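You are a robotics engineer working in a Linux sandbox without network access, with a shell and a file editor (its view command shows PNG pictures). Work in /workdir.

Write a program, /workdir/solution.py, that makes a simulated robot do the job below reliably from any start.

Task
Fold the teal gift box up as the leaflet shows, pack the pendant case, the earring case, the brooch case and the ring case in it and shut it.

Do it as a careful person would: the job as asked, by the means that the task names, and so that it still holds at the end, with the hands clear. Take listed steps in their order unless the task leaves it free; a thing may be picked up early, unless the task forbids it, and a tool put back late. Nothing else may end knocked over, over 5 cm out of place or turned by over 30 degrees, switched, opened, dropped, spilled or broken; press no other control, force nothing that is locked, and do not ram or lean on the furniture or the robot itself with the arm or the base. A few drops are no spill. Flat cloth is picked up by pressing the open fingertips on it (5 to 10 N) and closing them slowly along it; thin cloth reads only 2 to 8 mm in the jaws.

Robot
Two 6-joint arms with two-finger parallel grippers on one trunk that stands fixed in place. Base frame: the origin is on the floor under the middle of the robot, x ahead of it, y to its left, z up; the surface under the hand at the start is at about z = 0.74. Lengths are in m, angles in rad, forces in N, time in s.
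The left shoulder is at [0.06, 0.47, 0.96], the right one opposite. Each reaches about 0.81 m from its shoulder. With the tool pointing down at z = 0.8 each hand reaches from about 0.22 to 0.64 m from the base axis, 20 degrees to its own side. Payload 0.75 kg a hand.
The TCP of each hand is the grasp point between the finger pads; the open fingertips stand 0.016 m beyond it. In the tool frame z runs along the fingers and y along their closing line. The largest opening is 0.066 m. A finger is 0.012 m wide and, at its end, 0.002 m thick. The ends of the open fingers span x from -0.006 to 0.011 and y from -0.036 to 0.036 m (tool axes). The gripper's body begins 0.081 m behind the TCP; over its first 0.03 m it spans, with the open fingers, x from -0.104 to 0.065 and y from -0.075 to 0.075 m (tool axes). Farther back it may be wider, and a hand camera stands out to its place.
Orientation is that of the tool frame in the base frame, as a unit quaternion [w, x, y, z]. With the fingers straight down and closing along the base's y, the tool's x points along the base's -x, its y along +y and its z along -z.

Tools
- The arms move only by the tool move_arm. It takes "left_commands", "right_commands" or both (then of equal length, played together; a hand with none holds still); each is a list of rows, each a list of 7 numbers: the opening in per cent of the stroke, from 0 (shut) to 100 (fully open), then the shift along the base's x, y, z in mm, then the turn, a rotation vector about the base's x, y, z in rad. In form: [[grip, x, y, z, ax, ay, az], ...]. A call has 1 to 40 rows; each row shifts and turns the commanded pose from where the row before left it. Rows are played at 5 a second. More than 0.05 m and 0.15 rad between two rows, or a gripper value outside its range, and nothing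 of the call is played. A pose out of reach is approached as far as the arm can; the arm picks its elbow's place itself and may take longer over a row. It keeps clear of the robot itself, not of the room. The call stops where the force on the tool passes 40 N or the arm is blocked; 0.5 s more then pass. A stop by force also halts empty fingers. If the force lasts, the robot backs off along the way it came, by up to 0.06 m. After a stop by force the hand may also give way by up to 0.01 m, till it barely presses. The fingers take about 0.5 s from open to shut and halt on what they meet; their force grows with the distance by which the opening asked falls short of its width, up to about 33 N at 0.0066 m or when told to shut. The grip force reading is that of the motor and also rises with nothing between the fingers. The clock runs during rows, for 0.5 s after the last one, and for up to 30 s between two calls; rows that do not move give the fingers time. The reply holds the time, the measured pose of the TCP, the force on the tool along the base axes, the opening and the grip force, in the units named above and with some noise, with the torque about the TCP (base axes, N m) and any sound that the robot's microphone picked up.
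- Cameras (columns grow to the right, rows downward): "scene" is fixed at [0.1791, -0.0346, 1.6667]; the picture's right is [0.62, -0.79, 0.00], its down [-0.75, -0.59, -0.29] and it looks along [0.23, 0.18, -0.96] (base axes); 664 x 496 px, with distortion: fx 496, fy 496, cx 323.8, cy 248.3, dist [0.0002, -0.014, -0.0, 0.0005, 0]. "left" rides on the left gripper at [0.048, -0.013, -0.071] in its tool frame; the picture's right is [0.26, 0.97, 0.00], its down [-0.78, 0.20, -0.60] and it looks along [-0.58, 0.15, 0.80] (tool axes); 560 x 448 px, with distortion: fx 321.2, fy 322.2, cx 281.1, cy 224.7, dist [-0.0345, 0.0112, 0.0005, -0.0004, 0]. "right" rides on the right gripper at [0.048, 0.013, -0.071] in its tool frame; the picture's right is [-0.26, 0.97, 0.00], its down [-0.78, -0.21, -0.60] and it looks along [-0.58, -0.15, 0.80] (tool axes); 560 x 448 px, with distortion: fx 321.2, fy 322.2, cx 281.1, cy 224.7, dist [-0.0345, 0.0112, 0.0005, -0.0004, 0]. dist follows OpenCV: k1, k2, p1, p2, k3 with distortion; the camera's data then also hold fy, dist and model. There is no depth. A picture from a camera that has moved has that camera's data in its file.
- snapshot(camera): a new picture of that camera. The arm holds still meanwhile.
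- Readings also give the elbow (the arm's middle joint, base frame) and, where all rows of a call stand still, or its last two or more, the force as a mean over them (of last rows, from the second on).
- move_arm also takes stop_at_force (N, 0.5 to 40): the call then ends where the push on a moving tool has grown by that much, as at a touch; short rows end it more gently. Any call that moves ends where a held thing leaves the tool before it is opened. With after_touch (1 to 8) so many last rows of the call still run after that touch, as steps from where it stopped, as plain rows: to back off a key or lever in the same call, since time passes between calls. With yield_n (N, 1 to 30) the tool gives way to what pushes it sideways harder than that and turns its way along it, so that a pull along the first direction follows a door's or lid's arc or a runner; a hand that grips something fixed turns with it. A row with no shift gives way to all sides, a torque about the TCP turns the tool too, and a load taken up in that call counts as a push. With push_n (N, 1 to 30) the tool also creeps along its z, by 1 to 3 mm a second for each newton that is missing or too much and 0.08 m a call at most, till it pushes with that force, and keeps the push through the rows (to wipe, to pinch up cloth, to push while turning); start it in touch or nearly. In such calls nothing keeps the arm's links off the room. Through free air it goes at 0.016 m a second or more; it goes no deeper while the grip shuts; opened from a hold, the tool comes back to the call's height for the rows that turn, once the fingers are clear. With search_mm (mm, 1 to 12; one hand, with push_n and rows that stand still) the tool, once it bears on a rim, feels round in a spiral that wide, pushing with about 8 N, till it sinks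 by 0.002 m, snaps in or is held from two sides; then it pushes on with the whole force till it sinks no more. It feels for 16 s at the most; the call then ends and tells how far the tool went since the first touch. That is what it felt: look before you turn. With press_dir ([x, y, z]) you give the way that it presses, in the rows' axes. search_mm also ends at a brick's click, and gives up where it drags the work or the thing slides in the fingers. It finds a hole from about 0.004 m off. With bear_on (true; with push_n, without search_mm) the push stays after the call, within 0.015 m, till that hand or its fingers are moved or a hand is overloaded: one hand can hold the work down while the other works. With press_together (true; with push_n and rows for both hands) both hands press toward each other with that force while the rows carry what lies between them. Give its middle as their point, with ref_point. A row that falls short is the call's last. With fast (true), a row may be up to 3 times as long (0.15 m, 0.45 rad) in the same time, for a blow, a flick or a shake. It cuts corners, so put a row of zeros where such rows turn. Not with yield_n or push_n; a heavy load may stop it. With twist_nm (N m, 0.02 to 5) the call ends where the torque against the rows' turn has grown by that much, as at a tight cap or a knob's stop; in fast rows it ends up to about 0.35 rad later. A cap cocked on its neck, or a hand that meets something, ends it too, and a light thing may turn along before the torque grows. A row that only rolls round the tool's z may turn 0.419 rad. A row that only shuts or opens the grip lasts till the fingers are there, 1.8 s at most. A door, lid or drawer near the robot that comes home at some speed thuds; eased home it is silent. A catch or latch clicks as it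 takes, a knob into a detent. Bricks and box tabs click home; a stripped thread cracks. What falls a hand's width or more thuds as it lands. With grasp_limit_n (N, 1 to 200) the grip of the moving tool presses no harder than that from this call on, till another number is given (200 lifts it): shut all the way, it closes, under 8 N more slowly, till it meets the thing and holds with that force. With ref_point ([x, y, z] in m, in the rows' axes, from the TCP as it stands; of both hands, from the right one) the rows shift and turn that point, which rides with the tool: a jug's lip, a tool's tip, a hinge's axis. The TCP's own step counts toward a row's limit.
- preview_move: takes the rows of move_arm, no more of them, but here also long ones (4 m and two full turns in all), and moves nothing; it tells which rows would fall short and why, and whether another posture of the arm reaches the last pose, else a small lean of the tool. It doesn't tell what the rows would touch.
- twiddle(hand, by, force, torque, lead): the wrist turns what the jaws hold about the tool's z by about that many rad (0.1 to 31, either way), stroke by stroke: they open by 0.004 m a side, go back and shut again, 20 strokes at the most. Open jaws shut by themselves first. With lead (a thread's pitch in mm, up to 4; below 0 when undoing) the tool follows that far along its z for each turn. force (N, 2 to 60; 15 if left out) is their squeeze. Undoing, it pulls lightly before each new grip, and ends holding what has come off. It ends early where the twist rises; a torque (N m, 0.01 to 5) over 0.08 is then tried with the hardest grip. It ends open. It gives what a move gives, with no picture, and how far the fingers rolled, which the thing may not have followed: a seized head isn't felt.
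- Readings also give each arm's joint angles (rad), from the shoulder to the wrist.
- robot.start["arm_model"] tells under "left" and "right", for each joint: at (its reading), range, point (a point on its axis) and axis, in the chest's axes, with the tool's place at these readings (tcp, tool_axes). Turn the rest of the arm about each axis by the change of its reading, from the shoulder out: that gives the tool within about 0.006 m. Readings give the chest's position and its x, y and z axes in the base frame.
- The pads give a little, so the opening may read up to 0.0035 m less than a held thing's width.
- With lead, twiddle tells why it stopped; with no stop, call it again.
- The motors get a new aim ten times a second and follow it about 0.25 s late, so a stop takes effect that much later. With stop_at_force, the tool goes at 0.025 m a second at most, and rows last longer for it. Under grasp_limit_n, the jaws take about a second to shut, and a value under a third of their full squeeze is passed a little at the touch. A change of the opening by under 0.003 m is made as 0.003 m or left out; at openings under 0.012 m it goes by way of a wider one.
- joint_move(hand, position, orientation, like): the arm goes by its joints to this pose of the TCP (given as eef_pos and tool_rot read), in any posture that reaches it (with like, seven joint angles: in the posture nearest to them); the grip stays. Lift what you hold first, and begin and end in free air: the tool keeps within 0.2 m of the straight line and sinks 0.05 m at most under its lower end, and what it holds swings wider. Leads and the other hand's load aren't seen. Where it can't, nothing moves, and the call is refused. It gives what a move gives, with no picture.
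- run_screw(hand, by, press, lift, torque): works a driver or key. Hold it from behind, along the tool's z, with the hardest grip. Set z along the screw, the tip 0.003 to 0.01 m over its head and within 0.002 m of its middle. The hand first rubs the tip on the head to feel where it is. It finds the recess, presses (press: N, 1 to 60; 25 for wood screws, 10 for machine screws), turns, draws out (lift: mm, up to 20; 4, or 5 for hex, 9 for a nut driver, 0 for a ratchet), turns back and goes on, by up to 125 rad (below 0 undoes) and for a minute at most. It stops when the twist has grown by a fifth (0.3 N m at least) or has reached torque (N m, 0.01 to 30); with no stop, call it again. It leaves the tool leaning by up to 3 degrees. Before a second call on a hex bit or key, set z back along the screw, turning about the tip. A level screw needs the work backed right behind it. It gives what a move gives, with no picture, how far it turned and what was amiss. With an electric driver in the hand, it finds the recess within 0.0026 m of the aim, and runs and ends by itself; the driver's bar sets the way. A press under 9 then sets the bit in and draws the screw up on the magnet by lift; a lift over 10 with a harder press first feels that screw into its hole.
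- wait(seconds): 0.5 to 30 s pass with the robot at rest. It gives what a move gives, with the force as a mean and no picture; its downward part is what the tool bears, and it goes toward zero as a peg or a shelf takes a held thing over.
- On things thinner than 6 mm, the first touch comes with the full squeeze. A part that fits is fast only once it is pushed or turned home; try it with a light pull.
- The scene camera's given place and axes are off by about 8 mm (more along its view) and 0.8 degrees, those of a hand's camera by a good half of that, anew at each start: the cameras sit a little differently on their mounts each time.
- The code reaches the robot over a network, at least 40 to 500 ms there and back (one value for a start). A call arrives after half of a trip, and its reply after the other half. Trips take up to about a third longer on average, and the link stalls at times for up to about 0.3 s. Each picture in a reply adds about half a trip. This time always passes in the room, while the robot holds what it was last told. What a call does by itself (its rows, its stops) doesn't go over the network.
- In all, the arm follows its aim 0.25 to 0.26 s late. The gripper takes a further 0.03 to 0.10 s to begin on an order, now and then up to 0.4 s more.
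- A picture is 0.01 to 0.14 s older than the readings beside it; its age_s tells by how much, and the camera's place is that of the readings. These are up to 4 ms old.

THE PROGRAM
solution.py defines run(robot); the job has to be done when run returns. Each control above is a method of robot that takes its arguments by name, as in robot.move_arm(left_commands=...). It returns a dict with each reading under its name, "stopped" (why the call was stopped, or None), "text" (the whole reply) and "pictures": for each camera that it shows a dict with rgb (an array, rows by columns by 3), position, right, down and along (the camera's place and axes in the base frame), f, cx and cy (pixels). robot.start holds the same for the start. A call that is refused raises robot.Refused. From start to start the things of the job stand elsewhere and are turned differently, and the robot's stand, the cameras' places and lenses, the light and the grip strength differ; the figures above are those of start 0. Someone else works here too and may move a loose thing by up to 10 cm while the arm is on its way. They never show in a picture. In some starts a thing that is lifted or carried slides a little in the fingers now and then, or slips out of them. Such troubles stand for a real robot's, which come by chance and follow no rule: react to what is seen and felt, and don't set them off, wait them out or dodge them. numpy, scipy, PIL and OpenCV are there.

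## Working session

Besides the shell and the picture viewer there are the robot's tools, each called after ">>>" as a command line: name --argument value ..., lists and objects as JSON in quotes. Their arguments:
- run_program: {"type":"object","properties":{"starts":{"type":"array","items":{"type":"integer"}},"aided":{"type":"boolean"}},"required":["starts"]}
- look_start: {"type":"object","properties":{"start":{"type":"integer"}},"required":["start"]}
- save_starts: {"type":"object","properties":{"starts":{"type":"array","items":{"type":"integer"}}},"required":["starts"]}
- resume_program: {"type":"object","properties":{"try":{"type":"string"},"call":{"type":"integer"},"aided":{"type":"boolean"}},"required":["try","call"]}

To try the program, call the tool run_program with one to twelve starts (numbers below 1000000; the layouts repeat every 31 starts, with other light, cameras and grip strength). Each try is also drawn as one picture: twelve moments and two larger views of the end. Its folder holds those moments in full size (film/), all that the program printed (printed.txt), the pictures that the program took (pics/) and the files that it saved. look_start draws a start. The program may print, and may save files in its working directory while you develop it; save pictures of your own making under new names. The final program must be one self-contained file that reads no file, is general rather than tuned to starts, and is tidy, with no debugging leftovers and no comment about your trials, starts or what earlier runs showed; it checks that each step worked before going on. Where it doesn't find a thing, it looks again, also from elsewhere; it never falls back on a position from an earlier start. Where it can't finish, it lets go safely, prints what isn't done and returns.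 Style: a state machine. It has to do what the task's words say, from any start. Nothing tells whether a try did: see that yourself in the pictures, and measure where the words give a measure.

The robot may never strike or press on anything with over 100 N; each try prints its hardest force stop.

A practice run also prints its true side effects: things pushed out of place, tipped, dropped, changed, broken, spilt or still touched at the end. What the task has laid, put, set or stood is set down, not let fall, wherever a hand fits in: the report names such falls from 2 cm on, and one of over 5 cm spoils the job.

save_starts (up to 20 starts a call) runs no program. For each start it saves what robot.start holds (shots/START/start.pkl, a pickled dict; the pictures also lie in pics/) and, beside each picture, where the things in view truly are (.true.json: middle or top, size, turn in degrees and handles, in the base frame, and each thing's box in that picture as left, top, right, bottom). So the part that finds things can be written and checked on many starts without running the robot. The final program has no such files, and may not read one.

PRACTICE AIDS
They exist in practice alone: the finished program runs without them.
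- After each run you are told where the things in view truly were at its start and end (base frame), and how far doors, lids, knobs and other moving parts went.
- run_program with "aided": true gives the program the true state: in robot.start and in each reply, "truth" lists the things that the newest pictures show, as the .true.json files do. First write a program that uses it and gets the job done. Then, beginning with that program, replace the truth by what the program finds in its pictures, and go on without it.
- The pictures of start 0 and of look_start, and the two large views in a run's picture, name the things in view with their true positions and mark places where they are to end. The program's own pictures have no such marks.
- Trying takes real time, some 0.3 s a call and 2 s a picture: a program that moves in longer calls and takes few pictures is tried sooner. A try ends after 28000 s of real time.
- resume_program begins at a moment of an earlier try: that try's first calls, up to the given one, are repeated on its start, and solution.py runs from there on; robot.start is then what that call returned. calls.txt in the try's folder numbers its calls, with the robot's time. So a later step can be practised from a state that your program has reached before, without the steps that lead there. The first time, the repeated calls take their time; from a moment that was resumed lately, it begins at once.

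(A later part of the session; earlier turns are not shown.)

```bash
cd /workdir; cat src/a_geom.py src/c_motion.py
```

```text
import re
from collections import Counter, namedtuple
from functools import partial
from itertools import combinations, product

import cv2
import numpy as np
from scipy.ndimage import binary_dilation, map_coordinates
from scipy.spatial import ConvexHull, cKDTree
from scipy.spatial.distance import cdist
from scipy.spatial.transform import Rotation

MM = 0.001
DEG = np.pi / 180
TABLE_Z = 0.74
EX, EY, EZ = np.eye(3)
DOWN = np.diag([-1.0, 1.0, -1.0])          # fingers straight down, closing along y


# ---------------------------------------------------------------- rigid frames

def unit(v):
    v = np.asarray(v, float)
    return v / np.linalg.norm(v, axis=-1, keepdims=True)


def radial(angle):
    return np.array([np.cos(angle), np.sin(angle), 0.0])


def turn(rotvec):
    return cv2.Rodrigues(np.asarray(rotvec, float))[0]


def rotvec_of(rot):
    return Rotation.from_matrix(rot).as_rotvec()


def frame(rot=None, pos=(0, 0, 0)):
    out = np.eye(4)
    if rot is not None:
        out[:3, :3] = rot
    out[:3, 3] = pos
    return out


def inverse(pose):
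    return frame(pose[:3, :3].T, -pose[:3, :3].T @ pose[:3, 3])


def carry(pose, points):
    return np.asarray(points, float) @ pose[:3, :3].T + pose[:3, 3]


def placed(place):
    """The frame of a thing on the table at (x, y, yaw), or of each of many."""
    place = np.asarray(place, float)
    out = np.zeros(place.shape[:-1] + (4, 4)) + frame(pos=(0, 0, TABLE_Z))
    out[..., :2, 3] = place[..., :2]
    out[..., 0, 0] = out[..., 1, 1] = np.cos(place[..., 2])
    out[..., 1, 0], out[..., 0, 1] = np.sin(place[..., 2]), -np.sin(place[..., 2])
    return out


def place_of(pose):
    return np.array([*pose[:2, 3], np.arctan2(pose[1, 0], pose[0, 0])])


def spread_over(frames, points):
    """Points of one frame, for each of many places of that frame."""
    return points @ np.swapaxes(frames[:, :3, :3], 1, 2) + frames[:, None, :3, 3]


def swing(point, rotvec):
    """The motion that turns about an axis through a point."""
    rot = turn(rotvec)
    return frame(rot, point - rot @ point)


def shifted(pose, shift):
    return frame(pose[:3, :3], pose[:3, 3] + shift)


def between(a, b, share):
    rot = turn(share * rotvec_of(b[:3, :3] @ a[:3, :3].T)) @ a[:3, :3]
    return frame(rot, a[:3, 3] + share * (b[:3, 3] - a[:3, 3]))


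def gap(a, b):
    """Distance and angle from one pose to another."""
    return np.linalg.norm(b[:3, 3] - a[:3, 3]), np.linalg.norm(rotvec_of(b[:3, :3] @ a[:3, :3].T))


def wrap(angle):
    return (angle + np.pi) % (2 * np.pi) - np.pi


# ---------------------------------------------------------------- the arms

class Chain:
    """Kinematics of one arm, with the small errors that set it apart from its readings.

    The errors are: six joint offsets, a shift of the shoulder, two link lengths and two sags.
    """

    ERRORS = np.array([0.03] * 6 + [0.003] * 3 + [0.001] * 2 + [0.0005] * 2)
    UPPER = np.array([0.05955, 0.0, 0.3])
    FORE, HAND, REACH = 0.3, 0.1998, 0.597
    EASY = np.array([-3.054, -1.815, 0.4, -3.054, 0.15, -3.054])
    HIGH = np.array([3.054, 1.221, 3.106, 3.054, 2.199, 3.054])

    def __init__(self, side):
        self.sign = -1 if side == "left" else 1
        self.shoulder = np.array([0.06, -0.47 * self.sign, 0.96])

    def links(self, q, errors=None):
        """The tool's pose, the joints' axes and a point on each of them."""
        shoulder, upper, fore, s = self.shoulder, self.UPPER, self.FORE, self.sign
        if errors is not None:
            q = q + errors[:6]
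            q[1:3] += errors[11:13] * self.weight_torques(q)
            shoulder, upper, fore = shoulder + errors[6:9], upper + errors[9] * EZ, fore + errors[10]
        waist = turn(s * q[0] * EZ)
        elbow = shoulder + waist @ turn(q[1] * EY) @ upper
        arm = waist @ turn((q[1] + q[2]) * EY)
        wrist = elbow + fore * arm[:, 2]
        rolled = arm @ turn(s * q[3] * EZ)
        tool = rolled @ turn(q[4] * EY) @ turn(s * q[5] * EZ)
        axes = np.array([s * EZ, waist[:, 1], waist[:, 1], s * arm[:, 2], rolled[:, 1], s * tool[:, 2]])
        points = np.array([shoulder, shoulder, elbow, wrist, wrist, wrist])
        return frame(tool, wrist + self.HAND * tool[:, 2]), axes, points

    def pose(self, q, errors=None):
        return self.links(q, errors)[0]

    def weight_torques(self, q):
        """Roughly what the arm's own weight puts on shoulder and elbow, in N m."""
        upper = 0.05955 * np.cos(q[1]) + 0.3 * np.sin(q[1])
        slope = q[1] + q[2]
        hand = np.sin(slope) * np.cos(q[4]) + np.cos(slope) * np.sin(q[4]) * np.cos(q[3])
        elbow = 3.6 * np.sin(slope) + 0.58 * hand
        return np.array([21.2 * upper + elbow, elbow])

    def joints(self, pose, errors=None):
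        """The joint readings at which the tool has this pose (or each of many); NaN where it is out of reach."""
        q, aim = self._solve(pose), pose
        for _ in range(3 if errors is not None else 0):
            if np.isfinite(q).all():
                aim = aim @ inverse(self.pose(q, errors)) @ pose
                q = self._solve(aim)
        return q

    def _solve(self, pose):
        x, y, z = np.moveaxis(pose[..., :3, 3] - self.HAND * pose[..., :3, 2] - self.shoulder, -1, 0)
        upper, crank = np.linalg.norm(self.UPPER), np.arctan2(self.UPPER[0], self.UPPER[2])
        cos_bend = (x * x + y * y + z * z - upper ** 2 - self.FORE ** 2) / (2 * upper * self.FORE)
        bend, heading = np.arccos(np.where(abs(cos_bend) <= 1, cos_bend, np.nan)), np.arctan2(y, x)
        lean = np.arctan2(np.hypot(x, y), z) - np.arctan2(self.FORE * np.sin(bend), upper + self.FORE * cos_bend)
        cos, sin = (f(np.stack([heading, lean + bend]))[..., None] for f in (np.cos, np.sin))
        out = cos[0] * pose[..., 0, :3] + sin[0] * pose[..., 1, :3]
        across = cos[0] * pose[..., 1, :3] - sin[0] * pose[..., 0, :3]
        under, along = cos[1] * out - sin[1] * pose[..., 2, :3], sin[1] * out + cos[1] * pose[..., 2, :3]
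        s = self.sign
        return np.stack([s * heading, lean - crank, bend + crank, s * np.arctan2(across[..., 2], under[..., 2]),
                         np.arccos(np.clip(along[..., 2], -1, 1)), s * np.arctan2(along[..., 1], -along[..., 0])], -1)

    def room(self, q):
        """How far a posture (or each of many) is from the joint limits, a stretched elbow and a straight wrist."""
        return np.nan_to_num(np.minimum(q - self.EASY, self.HIGH - q).min(axis=-1), nan=-1.0)


STROKE = 0.066
TIP = np.array([4.0, 0.0, 16.0]) * MM      # the middle of the shut fingertips in the tool frame


def finger_hull(side, opening):
    """Corners of one finger in the tool frame; side is +1 or -1 along the closing line."""
    rings = [(16, -1, 9, 0, 2), (-36, -22, 21, 5, 23), (-58, -29, 32, 7, 26), (-75, -22, 24, 7, 26)]
    return np.array([(x * MM, side * (opening / 2 + y * MM), z * MM)
                     for z, x0, x1, y0, y1 in rings for x in (x0, x1) for y in (y0, y1)])


def block(x0, x1, y0, y1, z0, z1):
    return np.array([(x, y, z) for x in (x0, x1) for y in (y0, y1) for z in (z0, z1)]) * MM


PALM = [block(-35, 32, -76, 76, -110, -74), block(-32, 32, -30, 30, -200, -110),
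        block(-106, -30, -24, 24, -135, -80), block(30, 66, -26, 26, -100, -62)]
PLATFORM = block(-100, 182, -600, 600, 700, 824)


# ---------------------------------------------------------------- the box
# Box frame: origin under the middle of the floor, x to the right side, y to the lid, z up.

CARD = 3.0 * MM


class Panel:
    """A flat piece of the blank: its hinge and its convex parts, as they lie before folding.

    A part is a list of corners in mm, anticlockwise. A third entry marks an edge that is not a cut.
    """

    def __init__(self, parent, pivot, axis, *parts, holes=()):
        self.parent = parent
        self.pivot = np.array([pivot[0] * MM, pivot[1] * MM, CARD / 2])
        self.axis = np.array([axis[0], axis[1], 0.0])
        self.parts, self.holes = parts, holes


def mirrored(part):
    marks = [corner[2:] for corner in part]
    return [(-part[i][0], part[i][1], *marks[i - 1]) for i in reversed(range(len(part)))]


def blank_panels():
    slot = [(29, -62.2), (65.6, -62.2), (65.6, -57.5), (29, -57.5)]
    tab = [(32, -155.8), (63, -155.8), (64.5, -152.9, 1), (30.5, -152.9)]
    panels = {
        "floor": Panel(None, (0, 0), (0, 0), [(-86.4, -66.6, 1), (86.4, -66.6, 1), (86.4, 66.6, 1), (-86.4, 66.6, 1)],
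                       holes=(slot, mirrored(slot))),
        "front": Panel("floor", (0, -66.6), (-1, 0),
                       [(-86.8, -106.7, 1), (86.8, -106.7), (86.8, -66.6, 1), (-86.8, -66.6)]),
        "top": Panel("front", (0, -106.7), (-1, 0),
                     [(-85, -113.5, 1), (85, -113.5), (85, -106.7, 1), (-85, -106.7)]),
        "inner": Panel("top", (0, -113.5), (-1, 0),
                       [(-80.6, -152.9), (80.6, -152.9), (83.7, -113.5, 1), (-83.7, -113.5)], tab, mirrored(tab)),
        "back": Panel("floor", (0, 66.6), (1, 0), [(-86.6, 66.6, 1), (86.6, 66.6), (86.6, 106.8, 1), (-86.6, 106.8)]),
        "lid": Panel("back", (0, 106.8), (1, 0),
                     [(-81.8, 106.8, 1), (81.8, 106.8, 1), (81.8, 230.1, 1), (-81.8, 230.1, 1)]),
        "flap": Panel("lid", (0, 230.1), (1, 0), [(-77.3, 230.1, 1), (77.3, 230.1), (65.9, 261.6), (-65.9, 261.6)]),
    }
    side = [(86.4, -66), (126.5, -66), (126.5, 63.2), (86.4, 63.2, 1)]
    front_ear = [(89.5, -116.6), (114.4, -116.6), (124.5, -96.6), (124.5, -63.2, 1), (89.5, -63.2)]
    back_ear = [(89.5, 63.2, 1), (124.5, 63.2), (124.5, 89.8), (114.6, 109.5), (89.5, 109.5)]
    wing = [(81.8, 111), (88, 112.3), (95, 116.5), (102, 124.5), (108.3, 135), (114, 147), (114, 210.6),
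            (81.8, 223.2, 1)]
    for name, s, copy in (("right", 1, list), ("left", -1, mirrored)):
        panels[name + " side"] = Panel("floor", (s * 86.4, 0), (0, -s), copy(side))
        panels[name + " front ear"] = Panel(name + " side", (0, -63.2), (-1, 0), copy(front_ear))
        panels[name + " back ear"] = Panel(name + " side", (0, 63.2), (1, 0), copy(back_ear))
        panels[name + " wing"] = Panel("lid", (s * 81.8, 179), (0, -s), copy(wing))
    return panels


PANELS = blank_panels()
CREASES = [name for name in PANELS if name != "floor"]
LATCHED = {"front": 89.3, "top": 84, "inner": 96, "left side": 88.8, "right side": 88.8, "left front ear": 89.5,
           "right front ear": 89.5}        # the angles that the tabs hold, in degrees


def panel_frames(floor, angles):
    """For each panel, the motion from the flat blank to where it is now."""
    frames = {"floor": floor}
    for name in CREASES:
        panel = PANELS[name]
        frames[name] = frames[panel.parent] @ swing(panel.pivot, panel.axis * angles.get(name, 0.0))
    return frames


def hinged_on(name):
    """The creases between the floor and this panel."""
    return [] if name == "floor" else hinged_on(PANELS[name].parent) + [name]


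def borne_by(creases):
    """The panels that move with any of these creases."""
    return [name for name in CREASES if set(creases) & set(hinged_on(name))]


def with_top(angles):
    """These angles and that of the wall top, which is too narrow to see and goes with the inner wall's."""
    if "inner" not in angles:
        return angles
    return {**angles, "top": np.interp(angles["inner"] / DEG, (0, 30, 65, 98), (0, 15, 20, 81)) * DEG}


class Solid:
    """A convex slab of the blank as half-spaces, with points along its edges."""

    def __init__(self, panel, part, hole=False):
        self.panel = panel
        self.corners = np.array([corner[:2] for corner in part]) * MM
        ahead = np.roll(self.corners, -1, axis=0) - self.corners
        out = unit(np.c_[ahead[:, 1], -ahead[:, 0], np.zeros(len(part))])
        self.normals = np.r_[[EZ, -EZ], out]
        self.offsets = np.r_[CARD + hole * 1e-4, 0.0, (out[:, :2] * self.corners).sum(axis=1)]
        self.teal = np.array([not hole] * 2 + [len(corner) > 2 for corner in part])
        self.vertices = np.array([(*corner, z) for z in (0, CARD) for corner in self.corners])
        points, tangents = [], []
        for start, step in zip(self.corners, ahead):
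            length = np.linalg.norm(step)
            count = int((length - 3 * MM) / (4 * MM))
            for share in 0.5 + (np.arange(count) - (count - 1) / 2) * 4 * MM / length:
                for z in (CARD,) if hole else (0.0, CARD):
                    points.append((*(start + share * step), z))
                    tangents.append((*(step / length), 0.0))
        self.points, self.tangents = np.reshape(points, (-1, 3)), np.reshape(tangents, (-1, 3))
        spans = zip(self.corners.min(axis=0), self.corners.max(axis=0))
        grid = np.array([(*spot, 0) for spot in product(*(np.arange(low, high, 9 * MM)[1:] for low, high in spans))])
        grid = grid.reshape(-1, 3)
        within = grid[(grid @ self.normals.T <= self.offsets).all(axis=1)]
        self.cloud = np.r_[within, self.points[::4], self.vertices[:len(part)]] + CARD / 2 * EZ


SOLIDS = ([Solid(name, part) for name, panel in PANELS.items() for part in panel.parts]
          + [Solid("floor", part, hole=True) for part in PANELS["floor"].holes])
OUTLINE_ENDS = np.cumsum([len(solid.corners) for solid in SOLIDS])[:-1]


def cast(frames, origin, rays, solids=SOLIDS):
    """For each ray: the depth of the first hit on the blank, and whether that spot is teal."""
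    depth, teal = np.full(len(rays), np.inf), np.zeros(len(rays), bool)
    for solid in solids:
        pose = frames[solid.panel]
        normals = solid.normals @ pose[:3, :3].T
        slope = rays @ normals.T
        reach = (solid.offsets + normals @ (pose[:3, 3] - origin)) / np.where(abs(slope) < 1e-9, 1e-9, slope)
        entry = np.where(slope <= -1e-9, reach, -np.inf)
        first = entry.max(axis=1)
        hit = (first < np.where(slope > -1e-9, reach, np.inf).min(axis=1)) & (first > 0) & (first < depth)
        depth[hit], teal[hit] = first[hit], solid.teal[entry[hit].argmax(axis=1)]
    return depth, teal


# ---------------------------------------------------------------- the cases
# A case's frame: origin under its middle, x along its length.

CASES = {"pendant case": np.array([27, 20]) * MM, "earring case": np.array([23, 18]) * MM,
         "brooch case": np.array([25, 18]) * MM, "ring case": np.array([18, 18]) * MM}       # half sizes
CASE_FOOT, CASE_TOP = 3.5 * MM, 20.5 * MM  # over the table, on the tray as on the floor of the box
INSIDE = np.array([75, 50]) * MM           # half the space that the shut lid's wings and flap leave free
INSIDE_MIDDLE = np.array([0, 1.6]) * MM


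def case_points(name, pose):
    """Points all over the top and the foot of a case that has this frame."""
    shares = np.linspace(-1, 1, 9)
    return carry(pose, [(*(CASES[name] * (x, y)), z) for x, y, z in product(shares, shares, (CASE_FOOT, CASE_TOP))])


def lies_inside(name, pose):
    """Whether a case with this frame in the box frame is within the box's free space."""
    return (abs(case_points(name, pose)[:, :2] - INSIDE_MIDDLE) < INSIDE).all()


# ---------------------------------------------------------------- moving and looking

class Trouble(Exception):
    """Something went wrong that the current step cannot put right."""


def tool_pose(point, along, across, at=TIP):
    """The pose that puts the tool's point `at` here, fingers along one direction and closing along another."""
    z = unit(along)
    y = unit(np.asarray(across, float) - z * (z @ across))
    rot = np.c_[np.cross(y, z), y, z]
    return frame(rot, np.asarray(point, float) - rot @ at)


def lean_and_spin(pose):
    """An orientation as a spin about the vertical from DOWN, and then a lean (a rotation vector)."""
    axis = np.cross(-EZ, pose[:3, 2])
    lean = axis / max(np.linalg.norm(axis), 1e-9) * np.arccos(np.clip(-pose[2, 2], -1, 1))
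    spun = turn(-lean) @ pose[:3, :3] @ DOWN
    return lean, np.arctan2(spun[1, 0], spun[0, 0])


NO_PUSH = np.zeros(3)
Key = namedtuple("Key", "pose opening push angles", defaults=(NO_PUSH, None))


class Hand:
    """One arm: its readings, and the lead its command needs to overcome the joints' sag and friction."""

    PLAY = np.array([2.5, 10.0, 7.0, 3.0, 5.0, 4.0]) * 1e-3
    STIFFNESS = np.array([175.0, 320.0, 480.0, 80.0, 200.0, 50.0])

    def __init__(self, side, chain):
        self.side, self.chain = side, chain
        self.q = self.goal = self.command = self.force = None
        self.width = self.opening = STROKE
        self.heading, self.push = np.zeros(6), NO_PUSH
        self.trims = np.zeros((2, 6))

    def read(self, reply):
        w, x, y, z = reply[self.side + "_tool_rot"]
        q = self.chain.joints(frame(Rotation.from_quat([x, y, z, w]).as_matrix(), reply[self.side + "_eef_pos"]))
        rounded = np.delete(reply[self.side + "_joint angles"], 2)
        self.q = q if abs(q - rounded).max() < 0.01 else rounded
        self.width, self.force = reply[self.side + "_gripper_width"], np.array(reply[self.side + "_ft_force"])

    def lead(self):
        tool, axes, points = self.chain.links(self.goal)
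        torques = np.cross(axes, carry(tool, TIP) - points) @ self.push
        weight = self.chain.weight_torques(self.goal)[0]
        sag = np.array([0, -3e-3 - 2.8e-3 * weight, -5.5e-3, 0, 0, 0])
        heading = self.heading.copy()
        heading[1] = min(1, heading[1] + max(0, -self.push[2] / 6))      # bearing down, the shoulder never eases off
        trim = self.trims[0] + (heading + 1) / 2 * (self.trims[1] - self.trims[0])
        friction = self.PLAY + (0, 1.3e-3 * weight, 0, 0, 0, 0)
        return sag + heading * friction + trim + torques / self.STIFFNESS

    def row(self, goal, opening, push=NO_PUSH):
        """The row of move_arm that takes the joints to this goal, the fingertips pushing with this force."""
        self.heading = np.clip(self.heading + (goal - self.goal) / 0.002, -1, 1)
        self.goal, self.opening, self.push, before = goal, opening, push, self.command
        self.command = self.chain.pose(goal + self.lead())
        return np.r_[np.clip(100 * opening / STROKE, 0, 100), (self.command - before)[:3, 3] / MM,
                     rotvec_of(self.command[:3, :3] @ before[:3, :3].T)]

    def learn(self):
        """After a free move: put the miss of each joint down to its friction, and head for the goal."""
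        miss = self.goal - self.q
        for way, trim in zip((-1, 1), self.trims):
            trim += np.where(self.heading * way > 0.9, np.clip(miss, -0.012, 0.012), 0)
        self.trims = np.clip(self.trims, -0.025, 0.025)
        self.heading = np.where(abs(miss) > 0.0008, np.sign(miss), self.heading)


class Rig:
    """Both arms and the cameras. Poses here are true ones, as far as the belief knows the arms' errors."""

    ROW_SHIFT, ROW_TURN = 0.025, 0.095

    def __init__(self, robot):
        self.robot, self.belief, self.room = robot, Belief(), Room()
        self.hands = {side: Hand(side, chain) for side, chain in self.belief.chains.items()}
        self.sounds, self.holder = "", None    # what was heard, and which hand bears on the box
        self.read(robot.start)

    def read(self, reply):
        self.sounds += str(reply.get("heard") or "")
        for hand in self.hands.values():
            hand.read(reply)

    def pose(self, side):
        return self.belief.tool(side, self.hands[side].q)

    def aim(self, side):
        return self.belief.tool(side, self.hands[side].goal)

    def solve(self, side, pose):
        return self.hands[side].chain.joints(pose, self.belief[side])

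    def anchor(self, side):
        """Make the arm's command known, by sending it to where it is."""
        hand = self.hands[side]
        hand.goal, hand.heading, hand.push = hand.q, np.zeros(6), NO_PUSH
        hand.command = hand.chain.pose(hand.goal + hand.lead())
        x, y, z, w = Rotation.from_matrix(hand.command[:3, :3]).as_quat().tolist()
        self.read(self.robot.joint_move(hand=side, position=hand.command[:3, 3].tolist(), orientation=[w, x, y, z],
                                        like=np.insert(hand.q, 2, 0).tolist()))

    def play(self, tracks, **options):
        """Play lists of (joints, opening, push), one entry a row. Returns why it was stopped, if it was."""
        tracks = {side: track for side, track in tracks.items() if track}
        length = max(map(len, tracks.values()), default=0)
        if not length:
            return None
        rows = np.reshape([[self.hands[side].row(*track[min(i, len(track) - 1)]) for side, track in tracks.items()]
                           for i in range(length)], (length, len(tracks), 7))
        shifts, turns = (np.linalg.norm(part, axis=2).max(axis=1) for part in (rows[..., 1:4], rows[..., 4:]))
        parts = np.maximum(shifts // 48, turns // 0.145).astype(int) + 1
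        rows[..., 1:] /= parts[:, None, None]
        rows = np.repeat(rows, parts, axis=0)
        for first in range(0, len(rows), 40):
            reply = self.robot.move_arm(**{side + "_commands": rows[first:first + 40, i].tolist()
                                           for i, side in enumerate(tracks)}, **options)
            self.read(reply)
            if reply["stopped"] or "out of reach" in reply["text"]:
                for side in tracks:
                    self.anchor(side)
                left = re.search(r"row (\d+) \((\w+) hand\): the held thing left", reply["stopped"] or "")
                if left and left[2] in tracks and tracks[left[2]][-1][1] > 0:        # open fingers only brushed it
                    done = np.searchsorted(np.cumsum(parts), first + int(left[1]), side="right")
                    return self.play({side: track[min(done, len(track) - 1):] for side, track in tracks.items()}, **options)
                return reply["stopped"] or "out of reach"
        return None

    def track(self, side, waypoints, speed=0.12, start=None):
        """Rows along straight lines through poses or keys."""
        hand, step, rows = self.hands[side], min(0.2 * speed, self.ROW_SHIFT), []
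        last = start or Key(self.aim(side), hand.opening, hand.push)
        for waypoint in waypoints:
            key = waypoint if isinstance(waypoint, Key) else Key(waypoint, last.opening)
            distance, angle = gap(last.pose, key.pose)
            count = int(np.ceil(max(distance / step, angle / min(8 * step, self.ROW_TURN), key.opening != last.opening,
                                    np.linalg.norm(key.push - last.push) / 3) - 1e-3))
            for share in np.arange(1, count + 1) / max(count, 1):
                q = self.solve(side, between(last.pose, key.pose, share))
                if hand.chain.room(q) < -0.1:
                    raise Trouble(f"the {side} hand cannot reach {key.pose[:3, 3].round(3)}")
                rows.append((q, last.opening + share * (key.opening - last.opening),
                             last.push + share * (key.push - last.push)))
            last = key
        return rows

    def move_both(self, waypoints, speed):
        """Take each hand through its waypoints, so that they start and arrive together."""
        tracks = {side: self.track(side, points, speed) for side, points in waypoints.items()}
        length = max(1, *map(len, tracks.values()))
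        for side, track in tracks.items():
            hand = self.hands[side]
            rows = np.array([np.r_[row] for row in [(hand.goal, hand.opening, hand.push)] + track])
            at = np.linspace(0, len(track), length + 1)[1:]
            rows = np.array([np.interp(at, np.arange(len(rows)), column) for column in rows.T]).T
            tracks[side] = [(row[:6], row[6], row[7:]) for row in rows]
        return self.play(tracks)

    def move(self, side, *waypoints, speed=0.12, **options):
        return self.play({side: self.track(side, waypoints, speed)}, **options)

    def glide(self, side, start, end):
        """Joints along a straight line between two poses, the hand spinning the way that its wrist allows."""
        (lean_a, spin_a), (lean_b, spin_b) = lean_and_spin(start), lean_and_spin(end)
        for spin in sorted(wrap(spin_b - spin_a) + np.array([0, -2, 2]) * np.pi, key=abs):
            angle = np.hypot(spin, np.linalg.norm(lean_b - lean_a))
            count = int(max(gap(start, end)[0] / self.ROW_SHIFT, angle / self.ROW_TURN)) + 1
            path = [self.solve(side, frame(turn(lean_a + share * (lean_b - lean_a)) @ turn((spin_a + share * spin) * EZ)
                                           @ DOWN, start[:3, 3] + share * (end - start)[:3, 3]))
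                    for share in np.linspace(0, 1, count + 1)]
            if min(map(self.hands[side].chain.room, path)) > -0.1 and abs(np.diff(path, axis=0)).max() < 0.6:
                return path[1:]
        return None

    def within_reach(self, side, pose):
        """The pose, drawn toward the shoulder if the arm would be stretched for it."""
        chain = self.hands[side].chain
        out = pose[:3, 3] - chain.HAND * pose[:3, 2] - chain.shoulder
        share = np.sqrt(max(chain.REACH ** 2 - out[2] ** 2, 0.01)) / np.hypot(*out[:2])
        return shifted(pose, min(share - 1, 0) * out * (1, 1, 0))

    def back_off(self, side, distance, opening=None):
        """Take any push off the fingers and draw them back along their own line."""
        pose, opening = self.aim(side), self.hands[side].opening if opening is None else opening
        self.move(side, Key(pose, opening), self.within_reach(side, shifted(pose, -distance * pose[:3, 2])))

    def crossing(self, side, start, end, margin):
        """Two poses over these, so high that the hand passes over all that lies between them."""
        way = np.linspace(start[:3, 3], end[:3, 3], 20)
        card = carry(self.belief.box(), card_points(self.belief.angles()))
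        top = max(card[cdist(card[:, :2], way[:, :2]).min(axis=1) < 0.1, 2].max(initial=0),
                  TABLE_Z + max(0.042, self.room.at(self.room.heights, way).max()))
        droop = max(pose[2, 3] - hand_corners(pose, STROKE)[:, 2].min() for pose in (start, end))
        return [self.within_reach(side, shifted(pose, max(0, top + droop + margin - pose[2, 3]) * EZ))
                for pose in (start, end)]

    def route(self, side, pose, opening=None, margin=0.025):
        """Rows that rise, cross over, keeping away from the other hand, and come down to a pose."""
        hand, other = self.hands[side], self.hands[OTHER[side]]
        opening = hand.opening if opening is None else opening
        start, end = self.crossing(side, self.aim(side), pose, margin)
        middle, balls = between(start, end, 0.5), hand_balls(self.aim(other.side), other.opening)
        away = unit((hand_balls(middle, 0)[:, :3] - balls[:, :3]).mean(axis=0) * (1, 1, 0)) + 0.4 * EZ
        easy = hand.chain.pose(np.array([hand.goal[0], 0.2, 1.5, 0, np.pi - 1.7, 0]))
        ways = [[]] + [[self.within_reach(side, shifted(p, out * away)) for p in (start, end)] for out in (0.05, 0.1)]
        found = []
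        for stops in ways + [[easy]]:
            legs = [self.glide(side, a, b) for a, b in zip([start] + stops, stops + [end])]
            if None not in legs:
                path = sum(legs, [])
                found.append((min(balls_apart(hand_balls(self.belief.tool(side, q), opening), balls) for q in path), path))
                if found[-1][0] > 0.005:
                    break
        if not found:
            raise Trouble(f"the {side} hand finds no way to {pose[:3, 3].round(3)}")
        return (self.track(side, [start]) + [(q, opening) for q in max(found, key=lambda way: way[0])[1]]
                + self.track(side, [pose], start=Key(end, opening)))

    def travel(self, side, pose, opening=None, **way):
        stopped = self.play({side: self.route(side, pose, opening, **way)})
        if stopped:
            raise Trouble(f"the {side} arm was stopped on its way: {stopped}")

    def settle(self, side, tolerance=0.7 * MM, tries=3):
        """In free air: correct what friction has left between the tool and its aim."""
        hand = self.hands[side]
        for _ in range(tries):
            if gap(self.pose(side), self.aim(side))[0] < tolerance or np.linalg.norm(hand.force) > 12:
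                break
            hand.learn()
            self.play({side: [(hand.goal, hand.opening)]})

    def bear(self, side, force):
        """Of a hand that pushes down: push harder until the force reads as much."""
        hand = self.hands[side]
        for _ in range(2):
            if hand.force[2] < force - 3:
                self.move(side, Key(self.aim(side), hand.opening, hand.push - min(force - hand.force[2], 8) * EZ))

    def grip(self, side, opening, **options):
        """Move the fingers alone. Returns the width they come to."""
        hand = self.hands[side]
        self.play({side: [(hand.goal, opening, hand.push)]}, **options)
        return hand.width

    def wait(self, seconds):
        self.read(self.robot.wait(seconds=seconds))

    def picture(self, camera, reply=None):
        reply = reply or self.robot.snapshot(camera=camera)
        return Picture(camera, reply["pictures"][camera], {side: hand.q for side, hand in self.hands.items()},
                       {side: hand.width for side, hand in self.hands.items()})
```

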